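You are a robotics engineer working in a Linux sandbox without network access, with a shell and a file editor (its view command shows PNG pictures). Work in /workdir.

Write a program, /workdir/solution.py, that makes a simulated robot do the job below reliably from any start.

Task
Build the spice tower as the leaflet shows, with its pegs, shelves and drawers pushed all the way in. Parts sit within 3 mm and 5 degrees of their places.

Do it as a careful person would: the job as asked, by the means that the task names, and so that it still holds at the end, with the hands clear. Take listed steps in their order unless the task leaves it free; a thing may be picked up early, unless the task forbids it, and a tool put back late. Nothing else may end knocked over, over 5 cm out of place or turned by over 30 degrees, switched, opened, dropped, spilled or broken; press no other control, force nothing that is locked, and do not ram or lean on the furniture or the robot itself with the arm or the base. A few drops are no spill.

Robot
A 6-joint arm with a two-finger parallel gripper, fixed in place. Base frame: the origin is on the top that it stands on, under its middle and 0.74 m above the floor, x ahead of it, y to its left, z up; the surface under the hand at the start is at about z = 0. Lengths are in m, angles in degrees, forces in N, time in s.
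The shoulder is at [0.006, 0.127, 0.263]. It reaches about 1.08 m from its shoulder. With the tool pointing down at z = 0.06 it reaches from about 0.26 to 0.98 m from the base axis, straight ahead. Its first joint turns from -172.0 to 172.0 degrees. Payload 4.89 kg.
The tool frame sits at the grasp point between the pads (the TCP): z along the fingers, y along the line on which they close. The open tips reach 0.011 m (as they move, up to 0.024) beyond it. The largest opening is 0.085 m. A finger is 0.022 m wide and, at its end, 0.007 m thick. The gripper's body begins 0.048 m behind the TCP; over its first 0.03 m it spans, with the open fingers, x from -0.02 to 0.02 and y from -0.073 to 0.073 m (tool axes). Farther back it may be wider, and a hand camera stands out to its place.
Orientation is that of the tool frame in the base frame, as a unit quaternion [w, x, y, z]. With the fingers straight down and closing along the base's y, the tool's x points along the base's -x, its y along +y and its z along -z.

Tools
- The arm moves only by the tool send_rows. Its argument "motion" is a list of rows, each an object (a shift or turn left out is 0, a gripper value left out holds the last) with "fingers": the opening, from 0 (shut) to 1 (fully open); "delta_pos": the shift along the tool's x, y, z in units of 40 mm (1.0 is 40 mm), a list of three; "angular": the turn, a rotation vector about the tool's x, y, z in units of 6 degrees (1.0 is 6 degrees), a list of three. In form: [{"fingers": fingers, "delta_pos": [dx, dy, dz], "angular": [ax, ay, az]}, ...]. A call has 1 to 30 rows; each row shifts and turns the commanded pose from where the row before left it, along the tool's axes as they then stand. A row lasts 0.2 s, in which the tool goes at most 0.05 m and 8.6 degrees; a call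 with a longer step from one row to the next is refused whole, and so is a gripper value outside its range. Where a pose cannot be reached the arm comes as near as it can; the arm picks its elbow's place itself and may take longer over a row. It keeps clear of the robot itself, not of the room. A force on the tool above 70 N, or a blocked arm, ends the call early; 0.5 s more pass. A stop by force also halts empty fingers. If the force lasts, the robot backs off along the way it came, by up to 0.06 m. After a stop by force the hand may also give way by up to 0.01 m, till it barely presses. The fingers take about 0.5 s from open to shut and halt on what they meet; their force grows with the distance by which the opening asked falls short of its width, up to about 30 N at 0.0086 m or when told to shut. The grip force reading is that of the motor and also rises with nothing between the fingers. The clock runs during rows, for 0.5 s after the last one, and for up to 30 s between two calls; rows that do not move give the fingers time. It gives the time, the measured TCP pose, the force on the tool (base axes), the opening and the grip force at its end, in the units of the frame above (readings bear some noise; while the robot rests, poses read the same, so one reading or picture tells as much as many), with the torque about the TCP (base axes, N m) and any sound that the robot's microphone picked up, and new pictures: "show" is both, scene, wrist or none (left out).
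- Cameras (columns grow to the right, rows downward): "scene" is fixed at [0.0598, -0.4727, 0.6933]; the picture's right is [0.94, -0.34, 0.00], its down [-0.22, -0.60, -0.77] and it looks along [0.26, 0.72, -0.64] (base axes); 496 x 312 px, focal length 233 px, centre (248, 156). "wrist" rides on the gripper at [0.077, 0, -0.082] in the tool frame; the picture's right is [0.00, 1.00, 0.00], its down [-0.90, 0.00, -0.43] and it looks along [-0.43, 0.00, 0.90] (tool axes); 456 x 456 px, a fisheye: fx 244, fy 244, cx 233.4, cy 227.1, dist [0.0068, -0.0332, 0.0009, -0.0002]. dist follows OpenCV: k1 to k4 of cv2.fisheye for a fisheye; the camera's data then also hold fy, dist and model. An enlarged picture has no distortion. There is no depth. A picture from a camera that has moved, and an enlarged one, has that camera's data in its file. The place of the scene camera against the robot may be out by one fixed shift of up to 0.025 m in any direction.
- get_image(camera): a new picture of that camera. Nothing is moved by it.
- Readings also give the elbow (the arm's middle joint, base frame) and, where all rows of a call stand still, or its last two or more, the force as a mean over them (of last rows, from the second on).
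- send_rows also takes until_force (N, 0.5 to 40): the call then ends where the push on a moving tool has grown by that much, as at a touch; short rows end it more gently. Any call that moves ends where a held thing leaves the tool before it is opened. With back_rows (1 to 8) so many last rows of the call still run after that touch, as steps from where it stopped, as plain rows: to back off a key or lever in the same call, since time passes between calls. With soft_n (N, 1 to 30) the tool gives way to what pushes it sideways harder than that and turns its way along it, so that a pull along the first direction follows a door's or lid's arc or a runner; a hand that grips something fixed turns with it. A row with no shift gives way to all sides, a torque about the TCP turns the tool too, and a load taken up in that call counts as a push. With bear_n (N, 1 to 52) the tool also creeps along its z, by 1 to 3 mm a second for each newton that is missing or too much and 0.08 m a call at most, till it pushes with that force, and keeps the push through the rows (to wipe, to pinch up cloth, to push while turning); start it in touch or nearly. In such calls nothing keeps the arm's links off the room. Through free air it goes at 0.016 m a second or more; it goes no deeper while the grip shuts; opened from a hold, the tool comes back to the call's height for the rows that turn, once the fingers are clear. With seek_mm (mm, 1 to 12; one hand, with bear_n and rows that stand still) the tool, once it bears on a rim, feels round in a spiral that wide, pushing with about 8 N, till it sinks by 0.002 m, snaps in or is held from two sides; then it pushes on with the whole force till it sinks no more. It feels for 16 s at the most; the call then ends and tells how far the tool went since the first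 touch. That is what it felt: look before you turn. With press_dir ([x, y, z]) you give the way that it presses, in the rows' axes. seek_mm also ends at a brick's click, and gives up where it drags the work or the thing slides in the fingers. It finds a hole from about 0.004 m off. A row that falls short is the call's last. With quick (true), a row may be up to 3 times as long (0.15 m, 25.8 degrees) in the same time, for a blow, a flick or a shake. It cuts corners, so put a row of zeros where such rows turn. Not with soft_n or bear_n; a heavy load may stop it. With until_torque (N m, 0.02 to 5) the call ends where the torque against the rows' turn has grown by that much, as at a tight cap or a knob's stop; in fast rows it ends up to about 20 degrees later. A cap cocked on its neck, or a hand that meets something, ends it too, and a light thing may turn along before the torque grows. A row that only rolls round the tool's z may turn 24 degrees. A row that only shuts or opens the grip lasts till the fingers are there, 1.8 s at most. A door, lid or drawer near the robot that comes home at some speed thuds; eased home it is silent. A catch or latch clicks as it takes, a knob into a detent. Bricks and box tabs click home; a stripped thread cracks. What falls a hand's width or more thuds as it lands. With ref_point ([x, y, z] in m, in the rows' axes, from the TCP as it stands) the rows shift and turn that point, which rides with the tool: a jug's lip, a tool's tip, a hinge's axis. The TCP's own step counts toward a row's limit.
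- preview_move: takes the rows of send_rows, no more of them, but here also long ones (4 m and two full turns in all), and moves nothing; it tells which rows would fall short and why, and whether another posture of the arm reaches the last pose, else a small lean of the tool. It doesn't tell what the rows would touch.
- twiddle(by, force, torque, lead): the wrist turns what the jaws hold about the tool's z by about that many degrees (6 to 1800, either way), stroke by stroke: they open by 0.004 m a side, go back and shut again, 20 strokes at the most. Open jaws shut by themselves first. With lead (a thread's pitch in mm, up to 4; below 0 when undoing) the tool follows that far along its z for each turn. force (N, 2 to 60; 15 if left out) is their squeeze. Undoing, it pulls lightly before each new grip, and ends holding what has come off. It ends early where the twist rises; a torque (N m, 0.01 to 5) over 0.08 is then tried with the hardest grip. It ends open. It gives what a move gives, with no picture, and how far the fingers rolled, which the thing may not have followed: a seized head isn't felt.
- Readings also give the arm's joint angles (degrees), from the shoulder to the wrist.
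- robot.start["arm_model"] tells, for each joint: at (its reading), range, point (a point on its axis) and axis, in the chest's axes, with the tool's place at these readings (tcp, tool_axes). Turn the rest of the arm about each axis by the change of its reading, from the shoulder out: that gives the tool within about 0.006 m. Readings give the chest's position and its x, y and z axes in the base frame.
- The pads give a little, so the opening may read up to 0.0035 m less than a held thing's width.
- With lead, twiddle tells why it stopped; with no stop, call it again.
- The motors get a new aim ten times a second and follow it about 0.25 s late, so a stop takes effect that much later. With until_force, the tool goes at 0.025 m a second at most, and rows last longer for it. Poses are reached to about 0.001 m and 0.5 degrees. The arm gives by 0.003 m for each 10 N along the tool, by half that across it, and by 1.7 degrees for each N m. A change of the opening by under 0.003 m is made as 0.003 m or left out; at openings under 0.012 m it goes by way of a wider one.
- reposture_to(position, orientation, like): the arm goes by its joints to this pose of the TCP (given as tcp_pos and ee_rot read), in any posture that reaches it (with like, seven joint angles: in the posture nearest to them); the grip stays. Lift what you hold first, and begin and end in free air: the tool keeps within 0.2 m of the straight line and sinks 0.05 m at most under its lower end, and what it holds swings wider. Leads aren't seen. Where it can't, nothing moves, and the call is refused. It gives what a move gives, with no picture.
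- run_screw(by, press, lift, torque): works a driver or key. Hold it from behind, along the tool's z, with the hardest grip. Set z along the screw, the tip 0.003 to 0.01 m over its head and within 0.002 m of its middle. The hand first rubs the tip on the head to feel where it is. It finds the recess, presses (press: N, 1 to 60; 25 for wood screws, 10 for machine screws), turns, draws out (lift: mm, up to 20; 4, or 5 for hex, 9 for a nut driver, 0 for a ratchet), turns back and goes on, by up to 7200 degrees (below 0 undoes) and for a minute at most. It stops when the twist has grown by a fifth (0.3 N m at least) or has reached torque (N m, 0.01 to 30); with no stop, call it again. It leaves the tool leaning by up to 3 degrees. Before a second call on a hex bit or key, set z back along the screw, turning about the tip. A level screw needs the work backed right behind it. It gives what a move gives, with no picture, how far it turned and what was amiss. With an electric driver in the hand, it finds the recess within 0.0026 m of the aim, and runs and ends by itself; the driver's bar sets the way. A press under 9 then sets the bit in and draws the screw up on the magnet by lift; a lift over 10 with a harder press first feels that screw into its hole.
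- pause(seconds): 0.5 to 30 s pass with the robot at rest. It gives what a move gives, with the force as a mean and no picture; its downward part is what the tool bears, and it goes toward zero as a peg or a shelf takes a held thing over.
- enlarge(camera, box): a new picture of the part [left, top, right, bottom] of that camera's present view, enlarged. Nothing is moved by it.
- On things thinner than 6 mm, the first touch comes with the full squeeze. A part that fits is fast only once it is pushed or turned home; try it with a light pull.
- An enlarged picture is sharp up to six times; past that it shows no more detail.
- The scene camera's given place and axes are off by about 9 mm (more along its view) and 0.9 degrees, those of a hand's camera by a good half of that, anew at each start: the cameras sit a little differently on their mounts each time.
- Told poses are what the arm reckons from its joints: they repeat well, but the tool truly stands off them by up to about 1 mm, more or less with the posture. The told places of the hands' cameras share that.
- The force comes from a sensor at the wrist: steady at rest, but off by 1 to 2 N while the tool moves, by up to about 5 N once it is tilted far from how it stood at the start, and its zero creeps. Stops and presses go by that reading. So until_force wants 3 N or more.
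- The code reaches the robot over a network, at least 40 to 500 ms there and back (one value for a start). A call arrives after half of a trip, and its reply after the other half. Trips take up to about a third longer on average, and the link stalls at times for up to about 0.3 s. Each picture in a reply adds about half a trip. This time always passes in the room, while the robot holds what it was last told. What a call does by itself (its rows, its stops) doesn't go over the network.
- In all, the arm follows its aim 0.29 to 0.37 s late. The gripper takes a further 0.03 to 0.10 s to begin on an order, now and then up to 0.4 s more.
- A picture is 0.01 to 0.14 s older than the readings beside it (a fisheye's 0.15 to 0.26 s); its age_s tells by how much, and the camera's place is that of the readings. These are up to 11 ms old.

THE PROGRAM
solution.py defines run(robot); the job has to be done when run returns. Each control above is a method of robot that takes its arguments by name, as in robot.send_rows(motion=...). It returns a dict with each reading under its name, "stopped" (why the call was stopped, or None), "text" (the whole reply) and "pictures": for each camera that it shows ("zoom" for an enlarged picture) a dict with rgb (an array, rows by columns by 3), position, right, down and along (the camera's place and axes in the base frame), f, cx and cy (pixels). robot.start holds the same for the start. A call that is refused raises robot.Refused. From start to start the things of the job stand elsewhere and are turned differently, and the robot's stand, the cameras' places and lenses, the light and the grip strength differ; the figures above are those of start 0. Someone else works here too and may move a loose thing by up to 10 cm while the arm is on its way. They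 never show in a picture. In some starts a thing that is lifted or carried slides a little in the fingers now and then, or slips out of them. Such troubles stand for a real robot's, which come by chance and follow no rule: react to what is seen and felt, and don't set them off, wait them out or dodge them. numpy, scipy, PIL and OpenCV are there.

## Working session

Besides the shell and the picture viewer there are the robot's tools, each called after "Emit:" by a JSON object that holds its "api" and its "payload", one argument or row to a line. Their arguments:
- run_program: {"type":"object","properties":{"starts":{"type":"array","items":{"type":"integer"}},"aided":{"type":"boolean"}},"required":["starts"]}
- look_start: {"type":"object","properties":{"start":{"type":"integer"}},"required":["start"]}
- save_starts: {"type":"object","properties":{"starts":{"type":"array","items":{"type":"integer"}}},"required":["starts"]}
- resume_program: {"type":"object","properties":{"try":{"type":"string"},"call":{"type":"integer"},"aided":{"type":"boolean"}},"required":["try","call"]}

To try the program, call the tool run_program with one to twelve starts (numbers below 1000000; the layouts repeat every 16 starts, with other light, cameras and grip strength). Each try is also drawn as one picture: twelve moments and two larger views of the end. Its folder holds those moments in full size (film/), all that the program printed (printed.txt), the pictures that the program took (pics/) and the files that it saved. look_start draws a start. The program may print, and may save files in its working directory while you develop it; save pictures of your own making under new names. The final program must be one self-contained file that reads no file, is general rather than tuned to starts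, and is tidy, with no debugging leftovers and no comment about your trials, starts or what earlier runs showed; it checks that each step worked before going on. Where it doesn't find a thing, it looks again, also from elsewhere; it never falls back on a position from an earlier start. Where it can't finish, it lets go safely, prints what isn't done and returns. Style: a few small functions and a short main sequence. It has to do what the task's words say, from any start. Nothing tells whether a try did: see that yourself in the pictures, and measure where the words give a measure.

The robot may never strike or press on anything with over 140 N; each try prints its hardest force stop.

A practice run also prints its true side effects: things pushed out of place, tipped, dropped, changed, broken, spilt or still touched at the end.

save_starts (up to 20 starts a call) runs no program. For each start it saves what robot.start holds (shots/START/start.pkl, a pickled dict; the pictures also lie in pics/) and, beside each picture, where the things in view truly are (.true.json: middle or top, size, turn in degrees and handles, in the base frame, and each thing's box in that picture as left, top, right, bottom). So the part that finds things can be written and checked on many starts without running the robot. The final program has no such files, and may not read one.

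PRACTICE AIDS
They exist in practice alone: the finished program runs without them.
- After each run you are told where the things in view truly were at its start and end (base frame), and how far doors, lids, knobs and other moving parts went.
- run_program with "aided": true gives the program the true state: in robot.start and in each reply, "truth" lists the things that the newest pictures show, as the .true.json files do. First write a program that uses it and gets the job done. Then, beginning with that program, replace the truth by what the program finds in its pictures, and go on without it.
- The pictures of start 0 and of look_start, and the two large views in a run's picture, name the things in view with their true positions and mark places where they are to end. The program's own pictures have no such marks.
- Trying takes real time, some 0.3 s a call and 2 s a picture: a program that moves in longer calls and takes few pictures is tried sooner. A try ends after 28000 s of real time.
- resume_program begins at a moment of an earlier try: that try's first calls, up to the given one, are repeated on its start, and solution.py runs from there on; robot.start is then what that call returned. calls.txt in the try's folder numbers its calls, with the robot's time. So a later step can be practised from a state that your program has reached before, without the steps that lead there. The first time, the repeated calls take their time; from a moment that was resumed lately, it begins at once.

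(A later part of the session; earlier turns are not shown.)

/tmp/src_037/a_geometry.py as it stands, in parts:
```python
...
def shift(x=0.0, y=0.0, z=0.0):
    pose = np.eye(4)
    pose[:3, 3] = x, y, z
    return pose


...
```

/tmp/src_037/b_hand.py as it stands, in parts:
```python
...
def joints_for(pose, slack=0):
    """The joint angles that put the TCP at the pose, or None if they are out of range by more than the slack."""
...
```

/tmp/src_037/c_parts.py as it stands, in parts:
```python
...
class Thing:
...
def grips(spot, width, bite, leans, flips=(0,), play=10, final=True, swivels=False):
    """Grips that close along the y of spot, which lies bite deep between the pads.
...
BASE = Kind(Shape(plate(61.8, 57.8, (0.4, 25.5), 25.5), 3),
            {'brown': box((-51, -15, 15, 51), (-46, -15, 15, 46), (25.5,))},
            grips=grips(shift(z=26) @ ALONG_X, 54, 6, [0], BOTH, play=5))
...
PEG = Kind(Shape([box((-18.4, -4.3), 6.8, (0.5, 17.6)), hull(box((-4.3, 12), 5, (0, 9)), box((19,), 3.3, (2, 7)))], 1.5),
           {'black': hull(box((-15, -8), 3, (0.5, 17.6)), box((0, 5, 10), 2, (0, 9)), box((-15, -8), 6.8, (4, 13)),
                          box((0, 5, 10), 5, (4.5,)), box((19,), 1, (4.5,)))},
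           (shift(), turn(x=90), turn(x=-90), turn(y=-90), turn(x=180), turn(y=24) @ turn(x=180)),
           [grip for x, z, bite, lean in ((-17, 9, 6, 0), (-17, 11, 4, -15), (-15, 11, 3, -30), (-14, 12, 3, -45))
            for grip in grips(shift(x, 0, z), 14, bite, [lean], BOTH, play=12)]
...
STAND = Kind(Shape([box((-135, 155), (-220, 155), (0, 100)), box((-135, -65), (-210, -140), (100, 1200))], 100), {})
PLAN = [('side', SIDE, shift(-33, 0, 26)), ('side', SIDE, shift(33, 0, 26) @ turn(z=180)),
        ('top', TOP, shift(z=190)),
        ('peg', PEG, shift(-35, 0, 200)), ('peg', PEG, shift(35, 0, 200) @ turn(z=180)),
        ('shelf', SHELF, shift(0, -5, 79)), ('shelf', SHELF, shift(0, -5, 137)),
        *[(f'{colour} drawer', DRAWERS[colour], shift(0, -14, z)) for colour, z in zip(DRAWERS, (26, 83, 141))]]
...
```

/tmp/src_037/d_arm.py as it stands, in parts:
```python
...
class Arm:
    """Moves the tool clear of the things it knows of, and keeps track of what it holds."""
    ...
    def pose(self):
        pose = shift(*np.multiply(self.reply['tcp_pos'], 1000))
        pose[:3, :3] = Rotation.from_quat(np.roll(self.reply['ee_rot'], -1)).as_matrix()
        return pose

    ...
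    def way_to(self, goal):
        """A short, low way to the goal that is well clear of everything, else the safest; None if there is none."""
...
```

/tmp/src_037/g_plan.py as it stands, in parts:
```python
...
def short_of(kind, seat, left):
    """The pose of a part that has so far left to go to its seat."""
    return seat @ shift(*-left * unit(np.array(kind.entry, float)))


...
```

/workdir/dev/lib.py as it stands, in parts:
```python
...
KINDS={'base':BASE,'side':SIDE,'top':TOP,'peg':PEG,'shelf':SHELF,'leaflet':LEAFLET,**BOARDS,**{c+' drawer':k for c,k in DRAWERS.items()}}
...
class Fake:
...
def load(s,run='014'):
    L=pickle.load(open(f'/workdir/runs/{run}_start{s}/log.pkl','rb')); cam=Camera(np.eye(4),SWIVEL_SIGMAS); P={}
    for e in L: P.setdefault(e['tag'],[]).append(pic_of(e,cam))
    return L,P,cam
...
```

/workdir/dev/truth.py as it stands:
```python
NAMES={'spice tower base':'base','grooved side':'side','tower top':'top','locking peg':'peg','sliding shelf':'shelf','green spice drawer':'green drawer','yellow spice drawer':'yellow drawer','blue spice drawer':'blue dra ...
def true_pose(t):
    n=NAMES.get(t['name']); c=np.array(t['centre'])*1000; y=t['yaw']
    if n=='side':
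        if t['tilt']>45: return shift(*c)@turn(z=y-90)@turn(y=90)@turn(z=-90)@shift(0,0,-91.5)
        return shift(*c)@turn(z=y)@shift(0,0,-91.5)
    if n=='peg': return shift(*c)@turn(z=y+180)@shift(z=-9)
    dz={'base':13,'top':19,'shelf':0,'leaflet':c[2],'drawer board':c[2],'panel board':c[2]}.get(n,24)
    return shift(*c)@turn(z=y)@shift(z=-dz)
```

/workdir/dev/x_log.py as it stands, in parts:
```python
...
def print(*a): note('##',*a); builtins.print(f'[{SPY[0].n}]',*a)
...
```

Emit:
{"api": "run_program", "payload": {
  "starts": [89,90,91,92,93,94]
}}

```text
start 89: the program ran to its end; ended at 1252 s after 587 calls; force stops 0; side effects: none; picture: runs/037_start89/film.png
truly, at the start (base frame, m): spice tower base middle [0.386, -0.461, 0.013], turned 81.0 degrees; grooved side middle [0.388, -0.69, 0.051], turned 180.0 degrees; locking peg middle [0.509, -0.535, 0.007], turned -54.0 degrees; sliding shelf middle [0.383, -0.26, 0.024], turned 92.0 degrees; grooved side middle [0.44, -0.69, 0.051], turned 180.0 degrees; locking peg middle [0.515, -0.626, 0.017], turned -128.0 degrees; sliding shelf middle [0.38, -0.15, 0.024], turned 92.0 degrees; tower top middle [0.54, -0.74, 0.027], turned 90.0 degrees; green spice drawer middle [0.517, -0.201, 0.032], turned 92.0 degrees; yellow spice drawer middle [0.499, -0.017, 0.024], turned -88.0 degrees; blue spice drawer middle [0.52, -0.289, 0.032], turned 92.0 degrees; spice tower leaflet middle [0.175, -0.486, 0.133], turned 84.0 degrees
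truly, at the end (base frame, m): spice tower base middle [0.487, -0.446, 0.013], turned 3.0 degrees; grooved side middle [0.52, -0.444, 0.118], turned 2.0 degrees; locking peg middle [0.523, -0.444, 0.209], turned 2.0 degrees; sliding shelf middle [0.487, -0.45, 0.079], turned 3.0 degrees; grooved side middle [0.454, -0.447, 0.118], turned -178.0 degrees; locking peg middle [0.451, -0.447, 0.209], turned -178.0 degrees; sliding shelf middle [0.488, -0.45, 0.137], turned 3.0 degrees; tower top middle [0.487, -0.445, 0.209], turned -178.0 degrees; green spice drawer middle [0.487, -0.46, 0.05], turned 3.0 degrees; yellow spice drawer middle [0.487, -0.46, 0.107], turned 3.0 degrees; blue spice drawer middle [0.488, -0.46, 0.165], turned 2.0 degrees; spice tower leaflet middle [0.175, -0.486, 0.133], turned 84.0 degrees
[586] The tower is built.

start 90: the simulator could not run this start; take another

start 91: the program ran to its end; ended at 1906 s after 813 calls; force stops 0; side effects: none; picture: runs/037_start91/film.png
truly, at the start (base frame, m): spice tower base middle [0.374, -0.437, 0.013], turned -158.0 degrees; grooved side middle [0.103, -0.327, 0.051], turned 89.0 degrees; locking peg middle [0.214, -0.461, 0.017], turned -62.0 degrees; sliding shelf middle [0.587, -0.307, 0.024], turned -10.0 degrees; grooved side middle [0.103, -0.379, 0.051], turned 89.0 degrees; locking peg middle [0.143, -0.454, 0.017], turned -31.0 degrees; sliding shelf middle [0.695, -0.327, 0.024], turned -10.0 degrees; tower top middle [0.028, -0.49, 0.027], turned 32.0 degrees; green spice drawer middle [0.617, -0.451, 0.032], turned -10.0 degrees; yellow spice drawer middle [0.753, -0.483, 0.03], turned 96.0 degrees; blue spice drawer middle [0.53,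 -0.435, 0.032], turned -10.0 degrees; spice tower leaflet middle [0.383, -0.125, 0.133], turned 2.0 degrees; tower drawer board middle [0.628, -0.389, 0.01], turned -10.0 degrees
truly, at the end (base frame, m): spice tower base middle [0.37, -0.465, 0.013], turned -87.0 degrees; grooved side middle [0.372, -0.497, 0.118], turned -87.0 degrees; locking peg middle [0.372, -0.5, 0.209], turned -87.0 degrees; sliding shelf middle [0.365, -0.465, 0.137], turned -87.0 degrees; grooved side middle [0.368, -0.432, 0.118], turned 93.0 degrees; locking peg middle [0.368, -0.429, 0.209], turned 93.0 degrees; sliding shelf middle [0.365, -0.465, 0.079], turned -87.0 degrees; tower top middle [0.37, -0.465, 0.209], turned 93.0 degrees; green spice drawer middle [0.355, -0.465, 0.05], turned -87.0 degrees; yellow spice drawer middle [0.355, -0.465, 0.107], turned -87.0 degrees; blue spice drawer middle [0.355, -0.465, 0.165], turned -87.0 degrees; spice tower leaflet middle [0.38, -0.125, 0.133], turned 2.0 degrees
[34] Setback: the leaflet slipped out of the fingers.
[130] Setback: the base slipped out of the fingers.
[260] Setback: the peg slipped out of the fingers.
[292] Setback: the peg slipped out of the fingers.
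[420] Setback: the arm was stopped on its way.
[550] Setback: the shelf slipped out of the fingers.
[787] The tower is built.

start 92: the program ran to its end; ended at 1293 s after 604 calls; force stops 0; side effects: none; picture: runs/037_start92/film.png
truly, at the start (base frame, m): spice tower base middle [0.352, -0.356, 0.013], turned 44.0 degrees; grooved side middle [0.101, -0.335, 0.051], turned 92.0 degrees; locking peg middle [0.209, -0.446, 0.017], turned 87.0 degrees; sliding shelf middle [0.562, -0.319, 0.024], turned -7.0 degrees; grooved side middle [0.103, -0.387, 0.051], turned 92.0 degrees; locking peg middle [0.126, -0.511, 0.017], turned 116.0 degrees; sliding shelf middle [0.672, -0.331, 0.024], turned -7.0 degrees; tower top middle [0.032, -0.496, 0.027], turned -101.0 degrees; green spice drawer middle [0.601, -0.46, 0.032], turned -7.0 degrees; yellow spice drawer middle [0.765, -0.446, 0.028], turned -31.0 degrees; blue spice drawer middle [0.514, -0.45, 0.032], turned -7.0 degrees
truly, at the end (base frame, m): spice tower base middle [0.36, -0.473, 0.013], turned -87.0 degrees; grooved side middle [0.361, -0.506, 0.118], turned -87.0 degrees; locking peg middle [0.358, -0.437, 0.209], turned 93.0 degrees; grooved side middle [0.358, -0.44, 0.118], turned 93.0 degrees; locking peg middle [0.361, -0.509, 0.209], turned -87.0 degrees; tower top middle [0.36, -0.473, 0.209], turned 93.0 degrees; green spice drawer middle [0.345, -0.473, 0.05], turned -87.0 degrees; yellow spice drawer middle [0.345, -0.474, 0.107], turned -87.0 degrees; blue spice drawer middle [0.345, -0.474, 0.165], turned -87.0 degrees; spice tower leaflet middle [0.39, -0.125, 0.133], turned -4.0 degrees
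[264] Setback: the peg is not where it was.
[582] The tower is built.

start 93: the program ran to its end; ended at 1448 s after 587 calls; force stops 0; side effects: none; picture: runs/037_start93/film.png
truly, at the start (base frame, m): spice tower base middle [0.452, -0.362, 0.013], turned -118.0 degrees; grooved side middle [0.21, -0.338, 0.051], turned 90.0 degrees; locking peg middle [0.262, -0.469, 0.017], turned -59.0 degrees; sliding shelf middle [0.652, -0.329, 0.024], turned -3.0 degrees; grooved side middle [0.21, -0.39, 0.051], turned 90.0 degrees; locking peg middle [0.333, -0.502, 0.017], turned 111.0 degrees; sliding shelf middle [0.762, -0.336, 0.024], turned -3.0 degrees; tower top middle [0.13, -0.533, 0.027], turned -148.0 degrees; green spice drawer middle [0.699, -0.468, 0.032], turned -3.0 degrees; yellow spice drawer middle [0.852, -0.344, 0.029], turned 180.0 degrees; blue spice drawer middle [0.611, -0.463, 0.032], turned -3.0 degrees; lid middle [-0.26, -0.4, 0.27], turned 180.0 degrees; water bottle middle [-0.26, -0.4, 0.167], turned -180.0 degrees; tower panel board middle [0.21, -0.43, 0.012], turned 0.0 degrees; fish oil capsule middle [-0.263, -0.68, 0.07], turned 92.0 degrees; pill dish middle [-0.28, -0.68, 0.071], turned 90.0 degrees
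truly, at the end (base frame, m): spice tower base middle [0.458, -0.437, 0.013], turned -87.0 degrees; grooved side middle [0.46, -0.47, 0.118], turned -87.0 degrees; locking peg middle [0.456, -0.402, 0.209], turned 93.0 degrees; grooved side middle [0.456, -0.404, 0.118], turned 93.0 degrees; locking peg middle [0.46, -0.474, 0.209], turned -87.0 degrees; sliding shelf middle [0.453, -0.437, 0.079], turned -87.0 degrees; tower top middle [0.458, -0.437, 0.209], turned 93.0 degrees; green spice drawer middle [0.443, -0.438, 0.05], turned -87.0 degrees; yellow spice drawer middle [0.443, -0.438, 0.107], turned -87.0 degrees; blue spice drawer middle [0.443, -0.438, 0.165], turned -87.0 degrees; spice tower leaflet middle [0.499, -0.136, 0.133], turned 0.0 degrees
[562] The tower is built.

start 94: the program ran to its end; ended at 1627 s after 792 calls; force stops 0; side effects: none; picture: runs/037_start94/film.png
truly, at the start (base frame, m): spice tower base middle [0.421, -0.412, 0.013], turned 63.0 degrees; grooved side middle [0.16, -0.388, 0.051], turned 90.0 degrees; locking peg middle [0.295, -0.57, 0.009], turned 79.0 degrees; sliding shelf middle [0.633, -0.377, 0.024], turned -6.0 degrees; grooved side middle [0.16, -0.44, 0.051], turned 90.0 degrees; locking peg middle [0.237, -0.565, 0.017], turned 0.0 degrees; sliding shelf middle [0.742, -0.389, 0.024], turned -6.0 degrees; tower top middle [0.064, -0.55, 0.027], turned 85.0 degrees; green spice drawer middle [0.673, -0.519, 0.032], turned -6.0 degrees; yellow spice drawer middle [0.785, -0.536, 0.032], turned -97.0 degrees; blue spice drawer middle [0.585, -0.509, 0.032], turned -6.0 degrees
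truly, at the end (base frame, m): spice tower base middle [0.421, -0.488, 0.013], turned -87.0 degrees; grooved side middle [0.423, -0.52, 0.118], turned -87.0 degrees; locking peg middle [0.423, -0.524, 0.209], turned -87.0 degrees; grooved side middle [0.42, -0.454, 0.118], turned 93.0 degrees; locking peg middle [0.42, -0.451, 0.209], turned 93.0 degrees; tower top middle [0.421, -0.488, 0.209], turned 93.0 degrees; green spice drawer middle [0.407, -0.488, 0.05], turned -87.0 degrees; yellow spice drawer middle [0.407, -0.488, 0.107], turned -87.0 degrees; blue spice drawer middle [0.407, -0.488, 0.165], turned -87.0 degrees; spice tower leaflet middle [0.421, -0.183, 0.133], turned -6.0 degrees
[13] Setback: the drawer board is not to be seen.
[257] Setback: the peg slipped out of the fingers.
[584] Setback: the yellow drawer did not come up as it should.
[660] Setback: the yellow drawer is not where it was.
[768] The tower is built.
```

```bash
cd /workdir; ls runs | tail -6; grep -H -E 'sway|inspect peg' runs/037_*/log.txt | cut -c10-150; grep -c leant runs/037_*/log.txt
```

```text
036_start84
037_start89
037_start91
037_start92
037_start93
037_start94
start89/log.txt:[255 p94 t556]  sway 0.26 [35.22]
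start89/log.txt:[273 p97 t588]  inspect peg [44.45, 43.45] [-0.9 -0.1 -0.1  0.1 -0.1 -0.1] (no truth)
start89/log.txt:[295 p105 t627]  sway 1.10 [32.2]
start89/log.txt:[313 p108 t659]  inspect peg [48.45, 48.45] [-0.8 -0.1 -0.1  0.1 -0.2 -0.2] (no truth)
start89/log.txt:[582 p175 t1242]  inspect peg [39.46, 39.46] [-1.2  0.1 -0.1  0.1  0.1 -0.2] (no truth)
start89/log.txt:[586 p177 t1249]  inspect peg [50.34, 50.34] [-0.9 -0.1 -0.1 -0.  -0.1 -0. ] (no truth)
start91/log.txt:[347 p131 t868]  sway 1.27 [30.22]
start91/log.txt:[365 p134 t902]  inspect peg [42.47, 42.47] [-0.8 -0.  -0.1 -0.2 -0.3 -0. ] (no truth)
start91/log.txt:[459 p162 t1154]  sway 0.40 [35.23]
start91/log.txt:[477 p165 t1189]  inspect peg [41.44, 41.44] [-0.7  0.1 -0.1  0.2 -0.   0.1] (no truth)
start91/log.txt:[755 p240 t1779]  inspect peg [41.42, 41.42] [-1.3  0.2 -0.1  0.3  0.1  0.3] (no truth)
start91/log.txt:[769 p243 t1807]  inspect peg [39.45, 39.46] [-0.8  0.2 -0.1  0.  -0.  -0. ] (no truth)
start91/log.txt:[773 p245 t1815]  inspect peg [41.48, 41.48] [-1.6 -0.1 -0.2  0.1 -0.4 -0.1] (no truth)
start91/log.txt:[787 p248 t1846]  inspect peg [43.47, 43.47] [-0.9  0.1 -0.1 -0.3 -0.4  0. ] (no truth)
start92/log.txt:[238 p89 t554]  sway 2.45 [26.22]
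start92/log.txt:[256 p92 t587]  inspect peg [32.47, 32.47] [-1.   0.1 -0.  -0.4 -0.2 -0.2] (no truth)
start92/log.txt:[289 p104 t649]  sway 6.45 [32.21]
start92/log.txt:[307 p107 t683]  inspect peg [36.46, 35.44] [-0.8  0.   0.   0.2 -0.1  0.2] (no truth)
start92/log.txt:[550 p171 t1182]  inspect peg [31.49, 31.49] [-1.3  0.2  0.1  0.3 -0.2  0.3] (no truth)
start92/log.txt:[564 p174 t1209]  inspect peg [30.48, 30.48] [-0.9  0.3 -0.1  0.1 -0.   0.2] (no truth)
start92/log.txt:[568 p176 t1216]  inspect peg [41.48, 41.48] [-1.4  0.1 -0.3  0.  -0.2 -0.2] (no truth)
start92/log.txt:[582 p179 t1247]  inspect peg [34.47, 33.47] [-1.   0.3 -0.1 -0.3 -0.1  0.1] (no truth)
start93/log.txt:[239 p90 t639]  sway 5.37 [44.22]
start93/log.txt:[257 p93 t679]  inspect peg [45.47, 45.47] [-0.9 -0.3 -0.1 -0.  -0.3  0. ] (no truth)
start93/log.txt:[279 p101 t730]  sway 5.73 [37.23]
start93/log.txt:[297 p104 t770]  inspect peg [42.46, 40.46] [-1.  -0.2  0.1  0.1  0.  -0. ] (no truth)
start93/log.txt:[544 p168 t1343]  inspect peg [45.5, 45.5] [-1.2 -0.1 -0.2  0.2 -0.   0. ] (no truth)
start93/log.txt:[548 p170 t1352]  inspect peg [53.48, 53.48] [-1.4 -0.2 -0.2  0.1 -0.3  0. ] (no truth)
start93/log.txt:[562 p173 t1388]  inspect peg [47.47, 47.47] [-1.1 -0.1 -0.1 -0.1 -0.2 -0. ] (no truth)
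start94/log.txt:[282 p107 t616]  sway 0.16 [36.24]
start94/log.txt:[300 p110 t647]  inspect peg [36.47, 36.47] [-0.9  0.3 -0.3 -0.3 -0.2 -0. ] (no truth)
start94/log.txt:[322 p118 t685]  sway 2.24 [33.21]
start94/log.txt:[340 p121 t716]  inspect peg [42.4, 42.39] [-0.6  0.1 -0.2  0.2  0.1  0.2] (no truth)
start94/log.txt:[764 p238 t1575]  inspect peg [40.44, 40.43] [-1.2  0.3 -0.3  0.3  0.1  0.3] (no truth)
start94/log.txt:[768 p240 t1582]  inspect peg [47.39, 47.39] [-1.2  0.3 -0.4 -0.2 -0.2 -0.1] (no truth)
runs/037_start89/log.txt:0
runs/037_start91/log.txt:0
runs/037_start92/log.txt:0
runs/037_start93/log.txt:0
runs/037_start94/log.txt:0
```

```bash
cd /workdir; ls runs/037_start92; cat dev/r.sh; dev/r.sh 037_start91 405 432 170; echo ......; dev/r.sh 037_start94 575 600 170
```

```text
calls.txt
film
film.png
log.pkl
log.txt
pics
printed.txt
snaps.pkl
solution.py
# r.sh run from to [width]
awk -v a=$2 -v b=$3 '{n=substr($1,2)+0; if(n>=a&&n<=b) print}' runs/$1/log.txt | sed 's/  */ /g; s/\.\([ ]\|\]\)/\1/g' | cut -c1-${4:-150}
[408 p146 t1011] spot peg True [0.43] [ 115 -471 11] (no truth)
[408 p146 t1011] take peg 0
[411 p147 t1023] confirm peg [26.46] [-0.5 0.1 -0.1 -0 0 -0.3] (no truth)
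[413 p147 t1029] ease -0.09 off [-0.2 -0.1 0.1 0 0.2 0 ] F [0.4 0.3 0.1]
[414 p148 t1029] confirm peg [41.43] [-0.2 -0.1 -0 -0 0.1 -0.1] (no truth)
[417 p149 t1033] hold [38.23, 38.23, 39.23, 39.23, 38.23] [ 0.1 0 0.1 -0 0 -0 ] (no truth)
[417 p149 t1033] insert
[419 p149 t1052] ## text out of reach, approached as far as the arm can: row 20 (row 20: joint 6 at its end (1 is at the shoulder); short by 0.017 m and 3.0 degrees)
[420 p149 t1055] done w 14.00
[420 p149 t1055] ## Setback: the arm was stopped on its way.
[420 p149 t1055] lay_down
[423 p150 t1068] hold [38.23, 38.23, 39.23, 38.23, 38.23] [ 0.1 0 0.1 -0 0 -0 ] (no truth)
[427 p150 t1076] ease 0.60 off [ 0.4 -0 -0.4 0 0.1 0.2] F [-0 -0.2 -0.3] [ 0.2 -0.3 -0.2] [-0.2 -0.9 -3.2]
[429 p150 t1080] done w 25.50
[429 p150 t1080] STEP 4 peg cpu 228.39
......
[575 p183 t1216] spot yellow drawer True [0.35] [ 783 -535 32] (no truth)
[575 p183 t1216] take yellow drawer 1
[578 p184 t1225] confirm yellow drawer [36.47] [ 0.1 0 -0 -0 -0.1 0.1] (no truth)
[580 p184 t1230] ease 0.06 off [-0.1 0 -0 -0.1 0.1 0 ] F [ 0 -0.2 0.3]
[581 p185 t1230] confirm yellow drawer [32.37] [-0.2 0.5 -0.1 0.2 -0.1 0 ] (no truth)
[584 p186 t1234] hold [-4.68, 3.38, 3.35, 5.27, 9.25] [ 0 -0 0 -0 -0 0] (no truth)
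[584 p186 t1234] ## Setback: the yellow drawer did not come up as it should.
[584 p186 t1234] lay_down
[586 p187 t1238] hold [-3.65, 6.39, 3.34, 3.24, 26.38] [13.6 0 19.7 -0.4 2 -0.7] (no truth)
[588 p187 t1243] ease 3.92 off [-0.2 -0.4 -0.6 0 -0.1 -0.1] F [-2.3 0.1 -2.8]
[590 p187 t1246] done w 76.50
[590 p187 t1246] STEP 8 yellow drawer cpu 222.47
[594 p189 t1252] spot yellow drawer True [0.36] [ 782 -536 34] (no truth)
[594 p189 t1252] take yellow drawer 4
[597 p190 t1265] confirm yellow drawer [17.5] [-0.8 -2.1 -0.6 -0.2 0.1 -0 ] (no truth)
[599 p190 t1270] ease -0.40 off [-0.3 0.1 0.2 -0.1 0 -0.1] F [-0.1 -0.2 0 ]
[600 p191 t1270] confirm yellow drawer [26.4] [-0.7 1 -0.5 -0.2 0.1 -0.1] (no truth)
```

View /workdir/runs/037_start92/film.png

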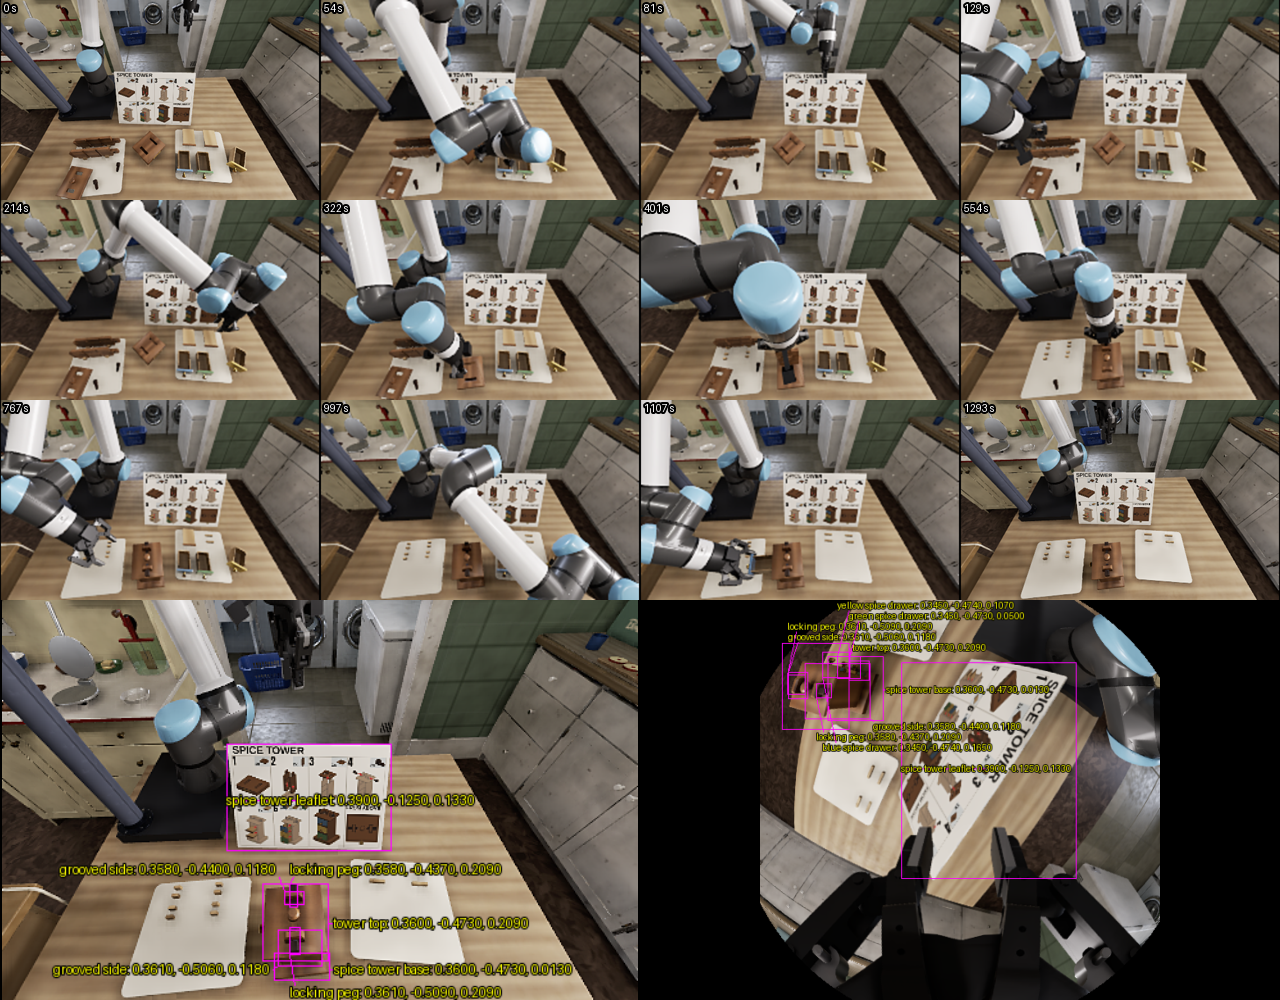

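```bash
cd /workdir; cat > dev/t44.py <<'EOF'
exec(open('/workdir/dev/t41.py').read().split("if __name__")[0])
import glob
s=pickle.load(open(sorted(glob.glob('/workdir/shots/*/start.pkl'))[0],'rb'))
m=s['arm_model']; print([j['range'] for j in (m['joints'] if isinstance(m,dict) and 'joints' in m else m)])
EOF
python3 dev/t44.py 2>&1 | tail -3; sed -n 417,423p runs/037_start91/calls.txt | cut -c1-200
cat > dev/t45.py <<'EOF'
exec(open('/workdir/dev/lib.py').read())
ALLK={**KINDS,'stand':STAND}
L=pickle.load(open('/workdir/runs/037_start91/log.pkl','rb')); a=L[149]
arm=Arm(Fake(11)); arm.things=[Thing(n,ALLK[n],p,lo) for n,p,lo in a['things']]; arm.aim=a['aim']; arm.reply=dict(arm.reply,grip_width=a['w']/1000)
arm.load=min((t for t in arm.things if t.name==a['load']),key=lambda t:norm(t.pose[:3,3]-(a['T']@a['hold'])[:3,3])); arm.hold=a['hold']; arm.grip=PEG.grips[0]
base=[t for t in arm.things if t.kind is BASE][0]
goal=base.pose@short_of(PEG,PLAN[4][2],norm(PEG.entry)+40)@shift(z=1.1)@inv(arm.hold)
w=arm.way_to(goal)
for k,p in enumerate(w): print(k+1,joints_for(p,30).round(0),p[:3,3].round(0))
EOF
timeout 100 python3 dev/t45.py | sed -n 8,45p
```

```text
    m=s['arm_model']; print([j['range'] for j in (m['joints'] if isinstance(m,dict) and 'joints' in m else m)])
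                             ~^^^^^^^^^
TypeError: string indices must be integers, not 'str'
417 1032.8 s enlarge
418 1047.2 s send_rows
419 1052.1 s send_rows
420 1054.6 s send_rows
421 1062.9 s send_rows
422 1068.1 s send_rows
423 1068.3 s enlarge
8 [-88.  14. 121. 136.  90.  98.] [ 211. -475.  152.]
9 [-88.  14. 121. 136.  90.  91.] [ 213. -473.  152.]
10 [-88.  14. 122. 136.  90.  84.] [ 214. -471.  152.]
11 [-87.  14. 122. 136.  90.  77.] [ 216. -469.  152.]
12 [-87.  14. 122. 136.  90.  70.] [ 217. -467.  152.]
13 [-87.  14. 122. 136.  90.  63.] [ 219. -465.  152.]
14 [-87.  13. 123. 136.  90.  56.] [ 220. -463.  152.]
15 [-87.  13. 123. 136.  90.  50.] [ 222. -461.  152.]
16 [-87.  13. 123. 136.  90.  43.] [ 222. -460.  152.]
17 [-87.  13. 123. 136.  90.  36.] [ 222. -459.  152.]
18 [-87.  13. 123. 136.  90.  28.] [ 222. -459.  152.]
19 [-87.  13. 123. 136.  90.  21.] [ 221. -459.  152.]
20 [-87.  13. 123. 136.  90.  14.] [ 221. -459.  152.]
21 [-87.  13. 123. 136.  90.   7.] [ 221. -458.  152.]
22 [-87.  13. 123. 136.  90.   0.] [ 220. -458.  152.]
23 [-87.  13. 123. 136.  90.  -7.] [ 220. -458.  152.]
24 [-87.  13. 123. 136.  90. -14.] [ 220. -457.  152.]
25 [-87.  13. 123. 136.  90. -21.] [ 219. -457.  152.]
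26 [-87.  13. 123. 136.  90. -28.] [ 219. -457.  152.]
27 [-87.  13. 123. 136.  90. -35.] [ 219. -459.  152.]
28 [-87.  13. 123. 136.  90. -42.] [ 218. -460.  152.]
29 [-87.  13. 123. 136.  90. -50.] [ 217. -462.  152.]
30 [-87.  14. 123. 136.  90. -57.] [ 217. -464.  152.]
31 [-87.  14. 122. 136.  90. -64.] [ 216. -466.  152.]
32 [-87.  14. 122. 136.  90. -71.] [ 215. -468.  152.]
33 [-88.  14. 122. 136.  90. -78.] [ 214. -470.  152.]
34 [-88.  14. 122. 136.  90. -85.] [ 214. -472.  152.]
35 [-88.  14. 121. 136.  90. -92.] [ 213. -473.  152.]
36 [ -88.   15.  121.  135.   90. -100.] [ 212. -475.  152.]
37 [ -88.   15.  121.  135.   90. -107.] [ 212. -477.  152.]
38 [ -88.   15.  121.  135.   90. -114.] [ 214. -478.  152.]
39 [ -88.   15.  120.  135.   90. -120.] [ 215. -479.  152.]
40 [ -87.   15.  120.  135.   90. -127.] [ 217. -480.  152.]
41 [ -87.   15.  120.  135.   90. -134.] [ 219. -482.  152.]
42 [ -87.   16.  119.  135.   90. -141.] [ 220. -483.  152.]
43 [ -87.   16.  119.  135.   90. -148.] [ 222. -484.  152.]
44 [ -87.   16.  119.  135.   90. -155.] [ 223. -485.  152.]
45 [ -86.   16.  119.  135.   90. -162.] [ 225. -486.  152.]
```

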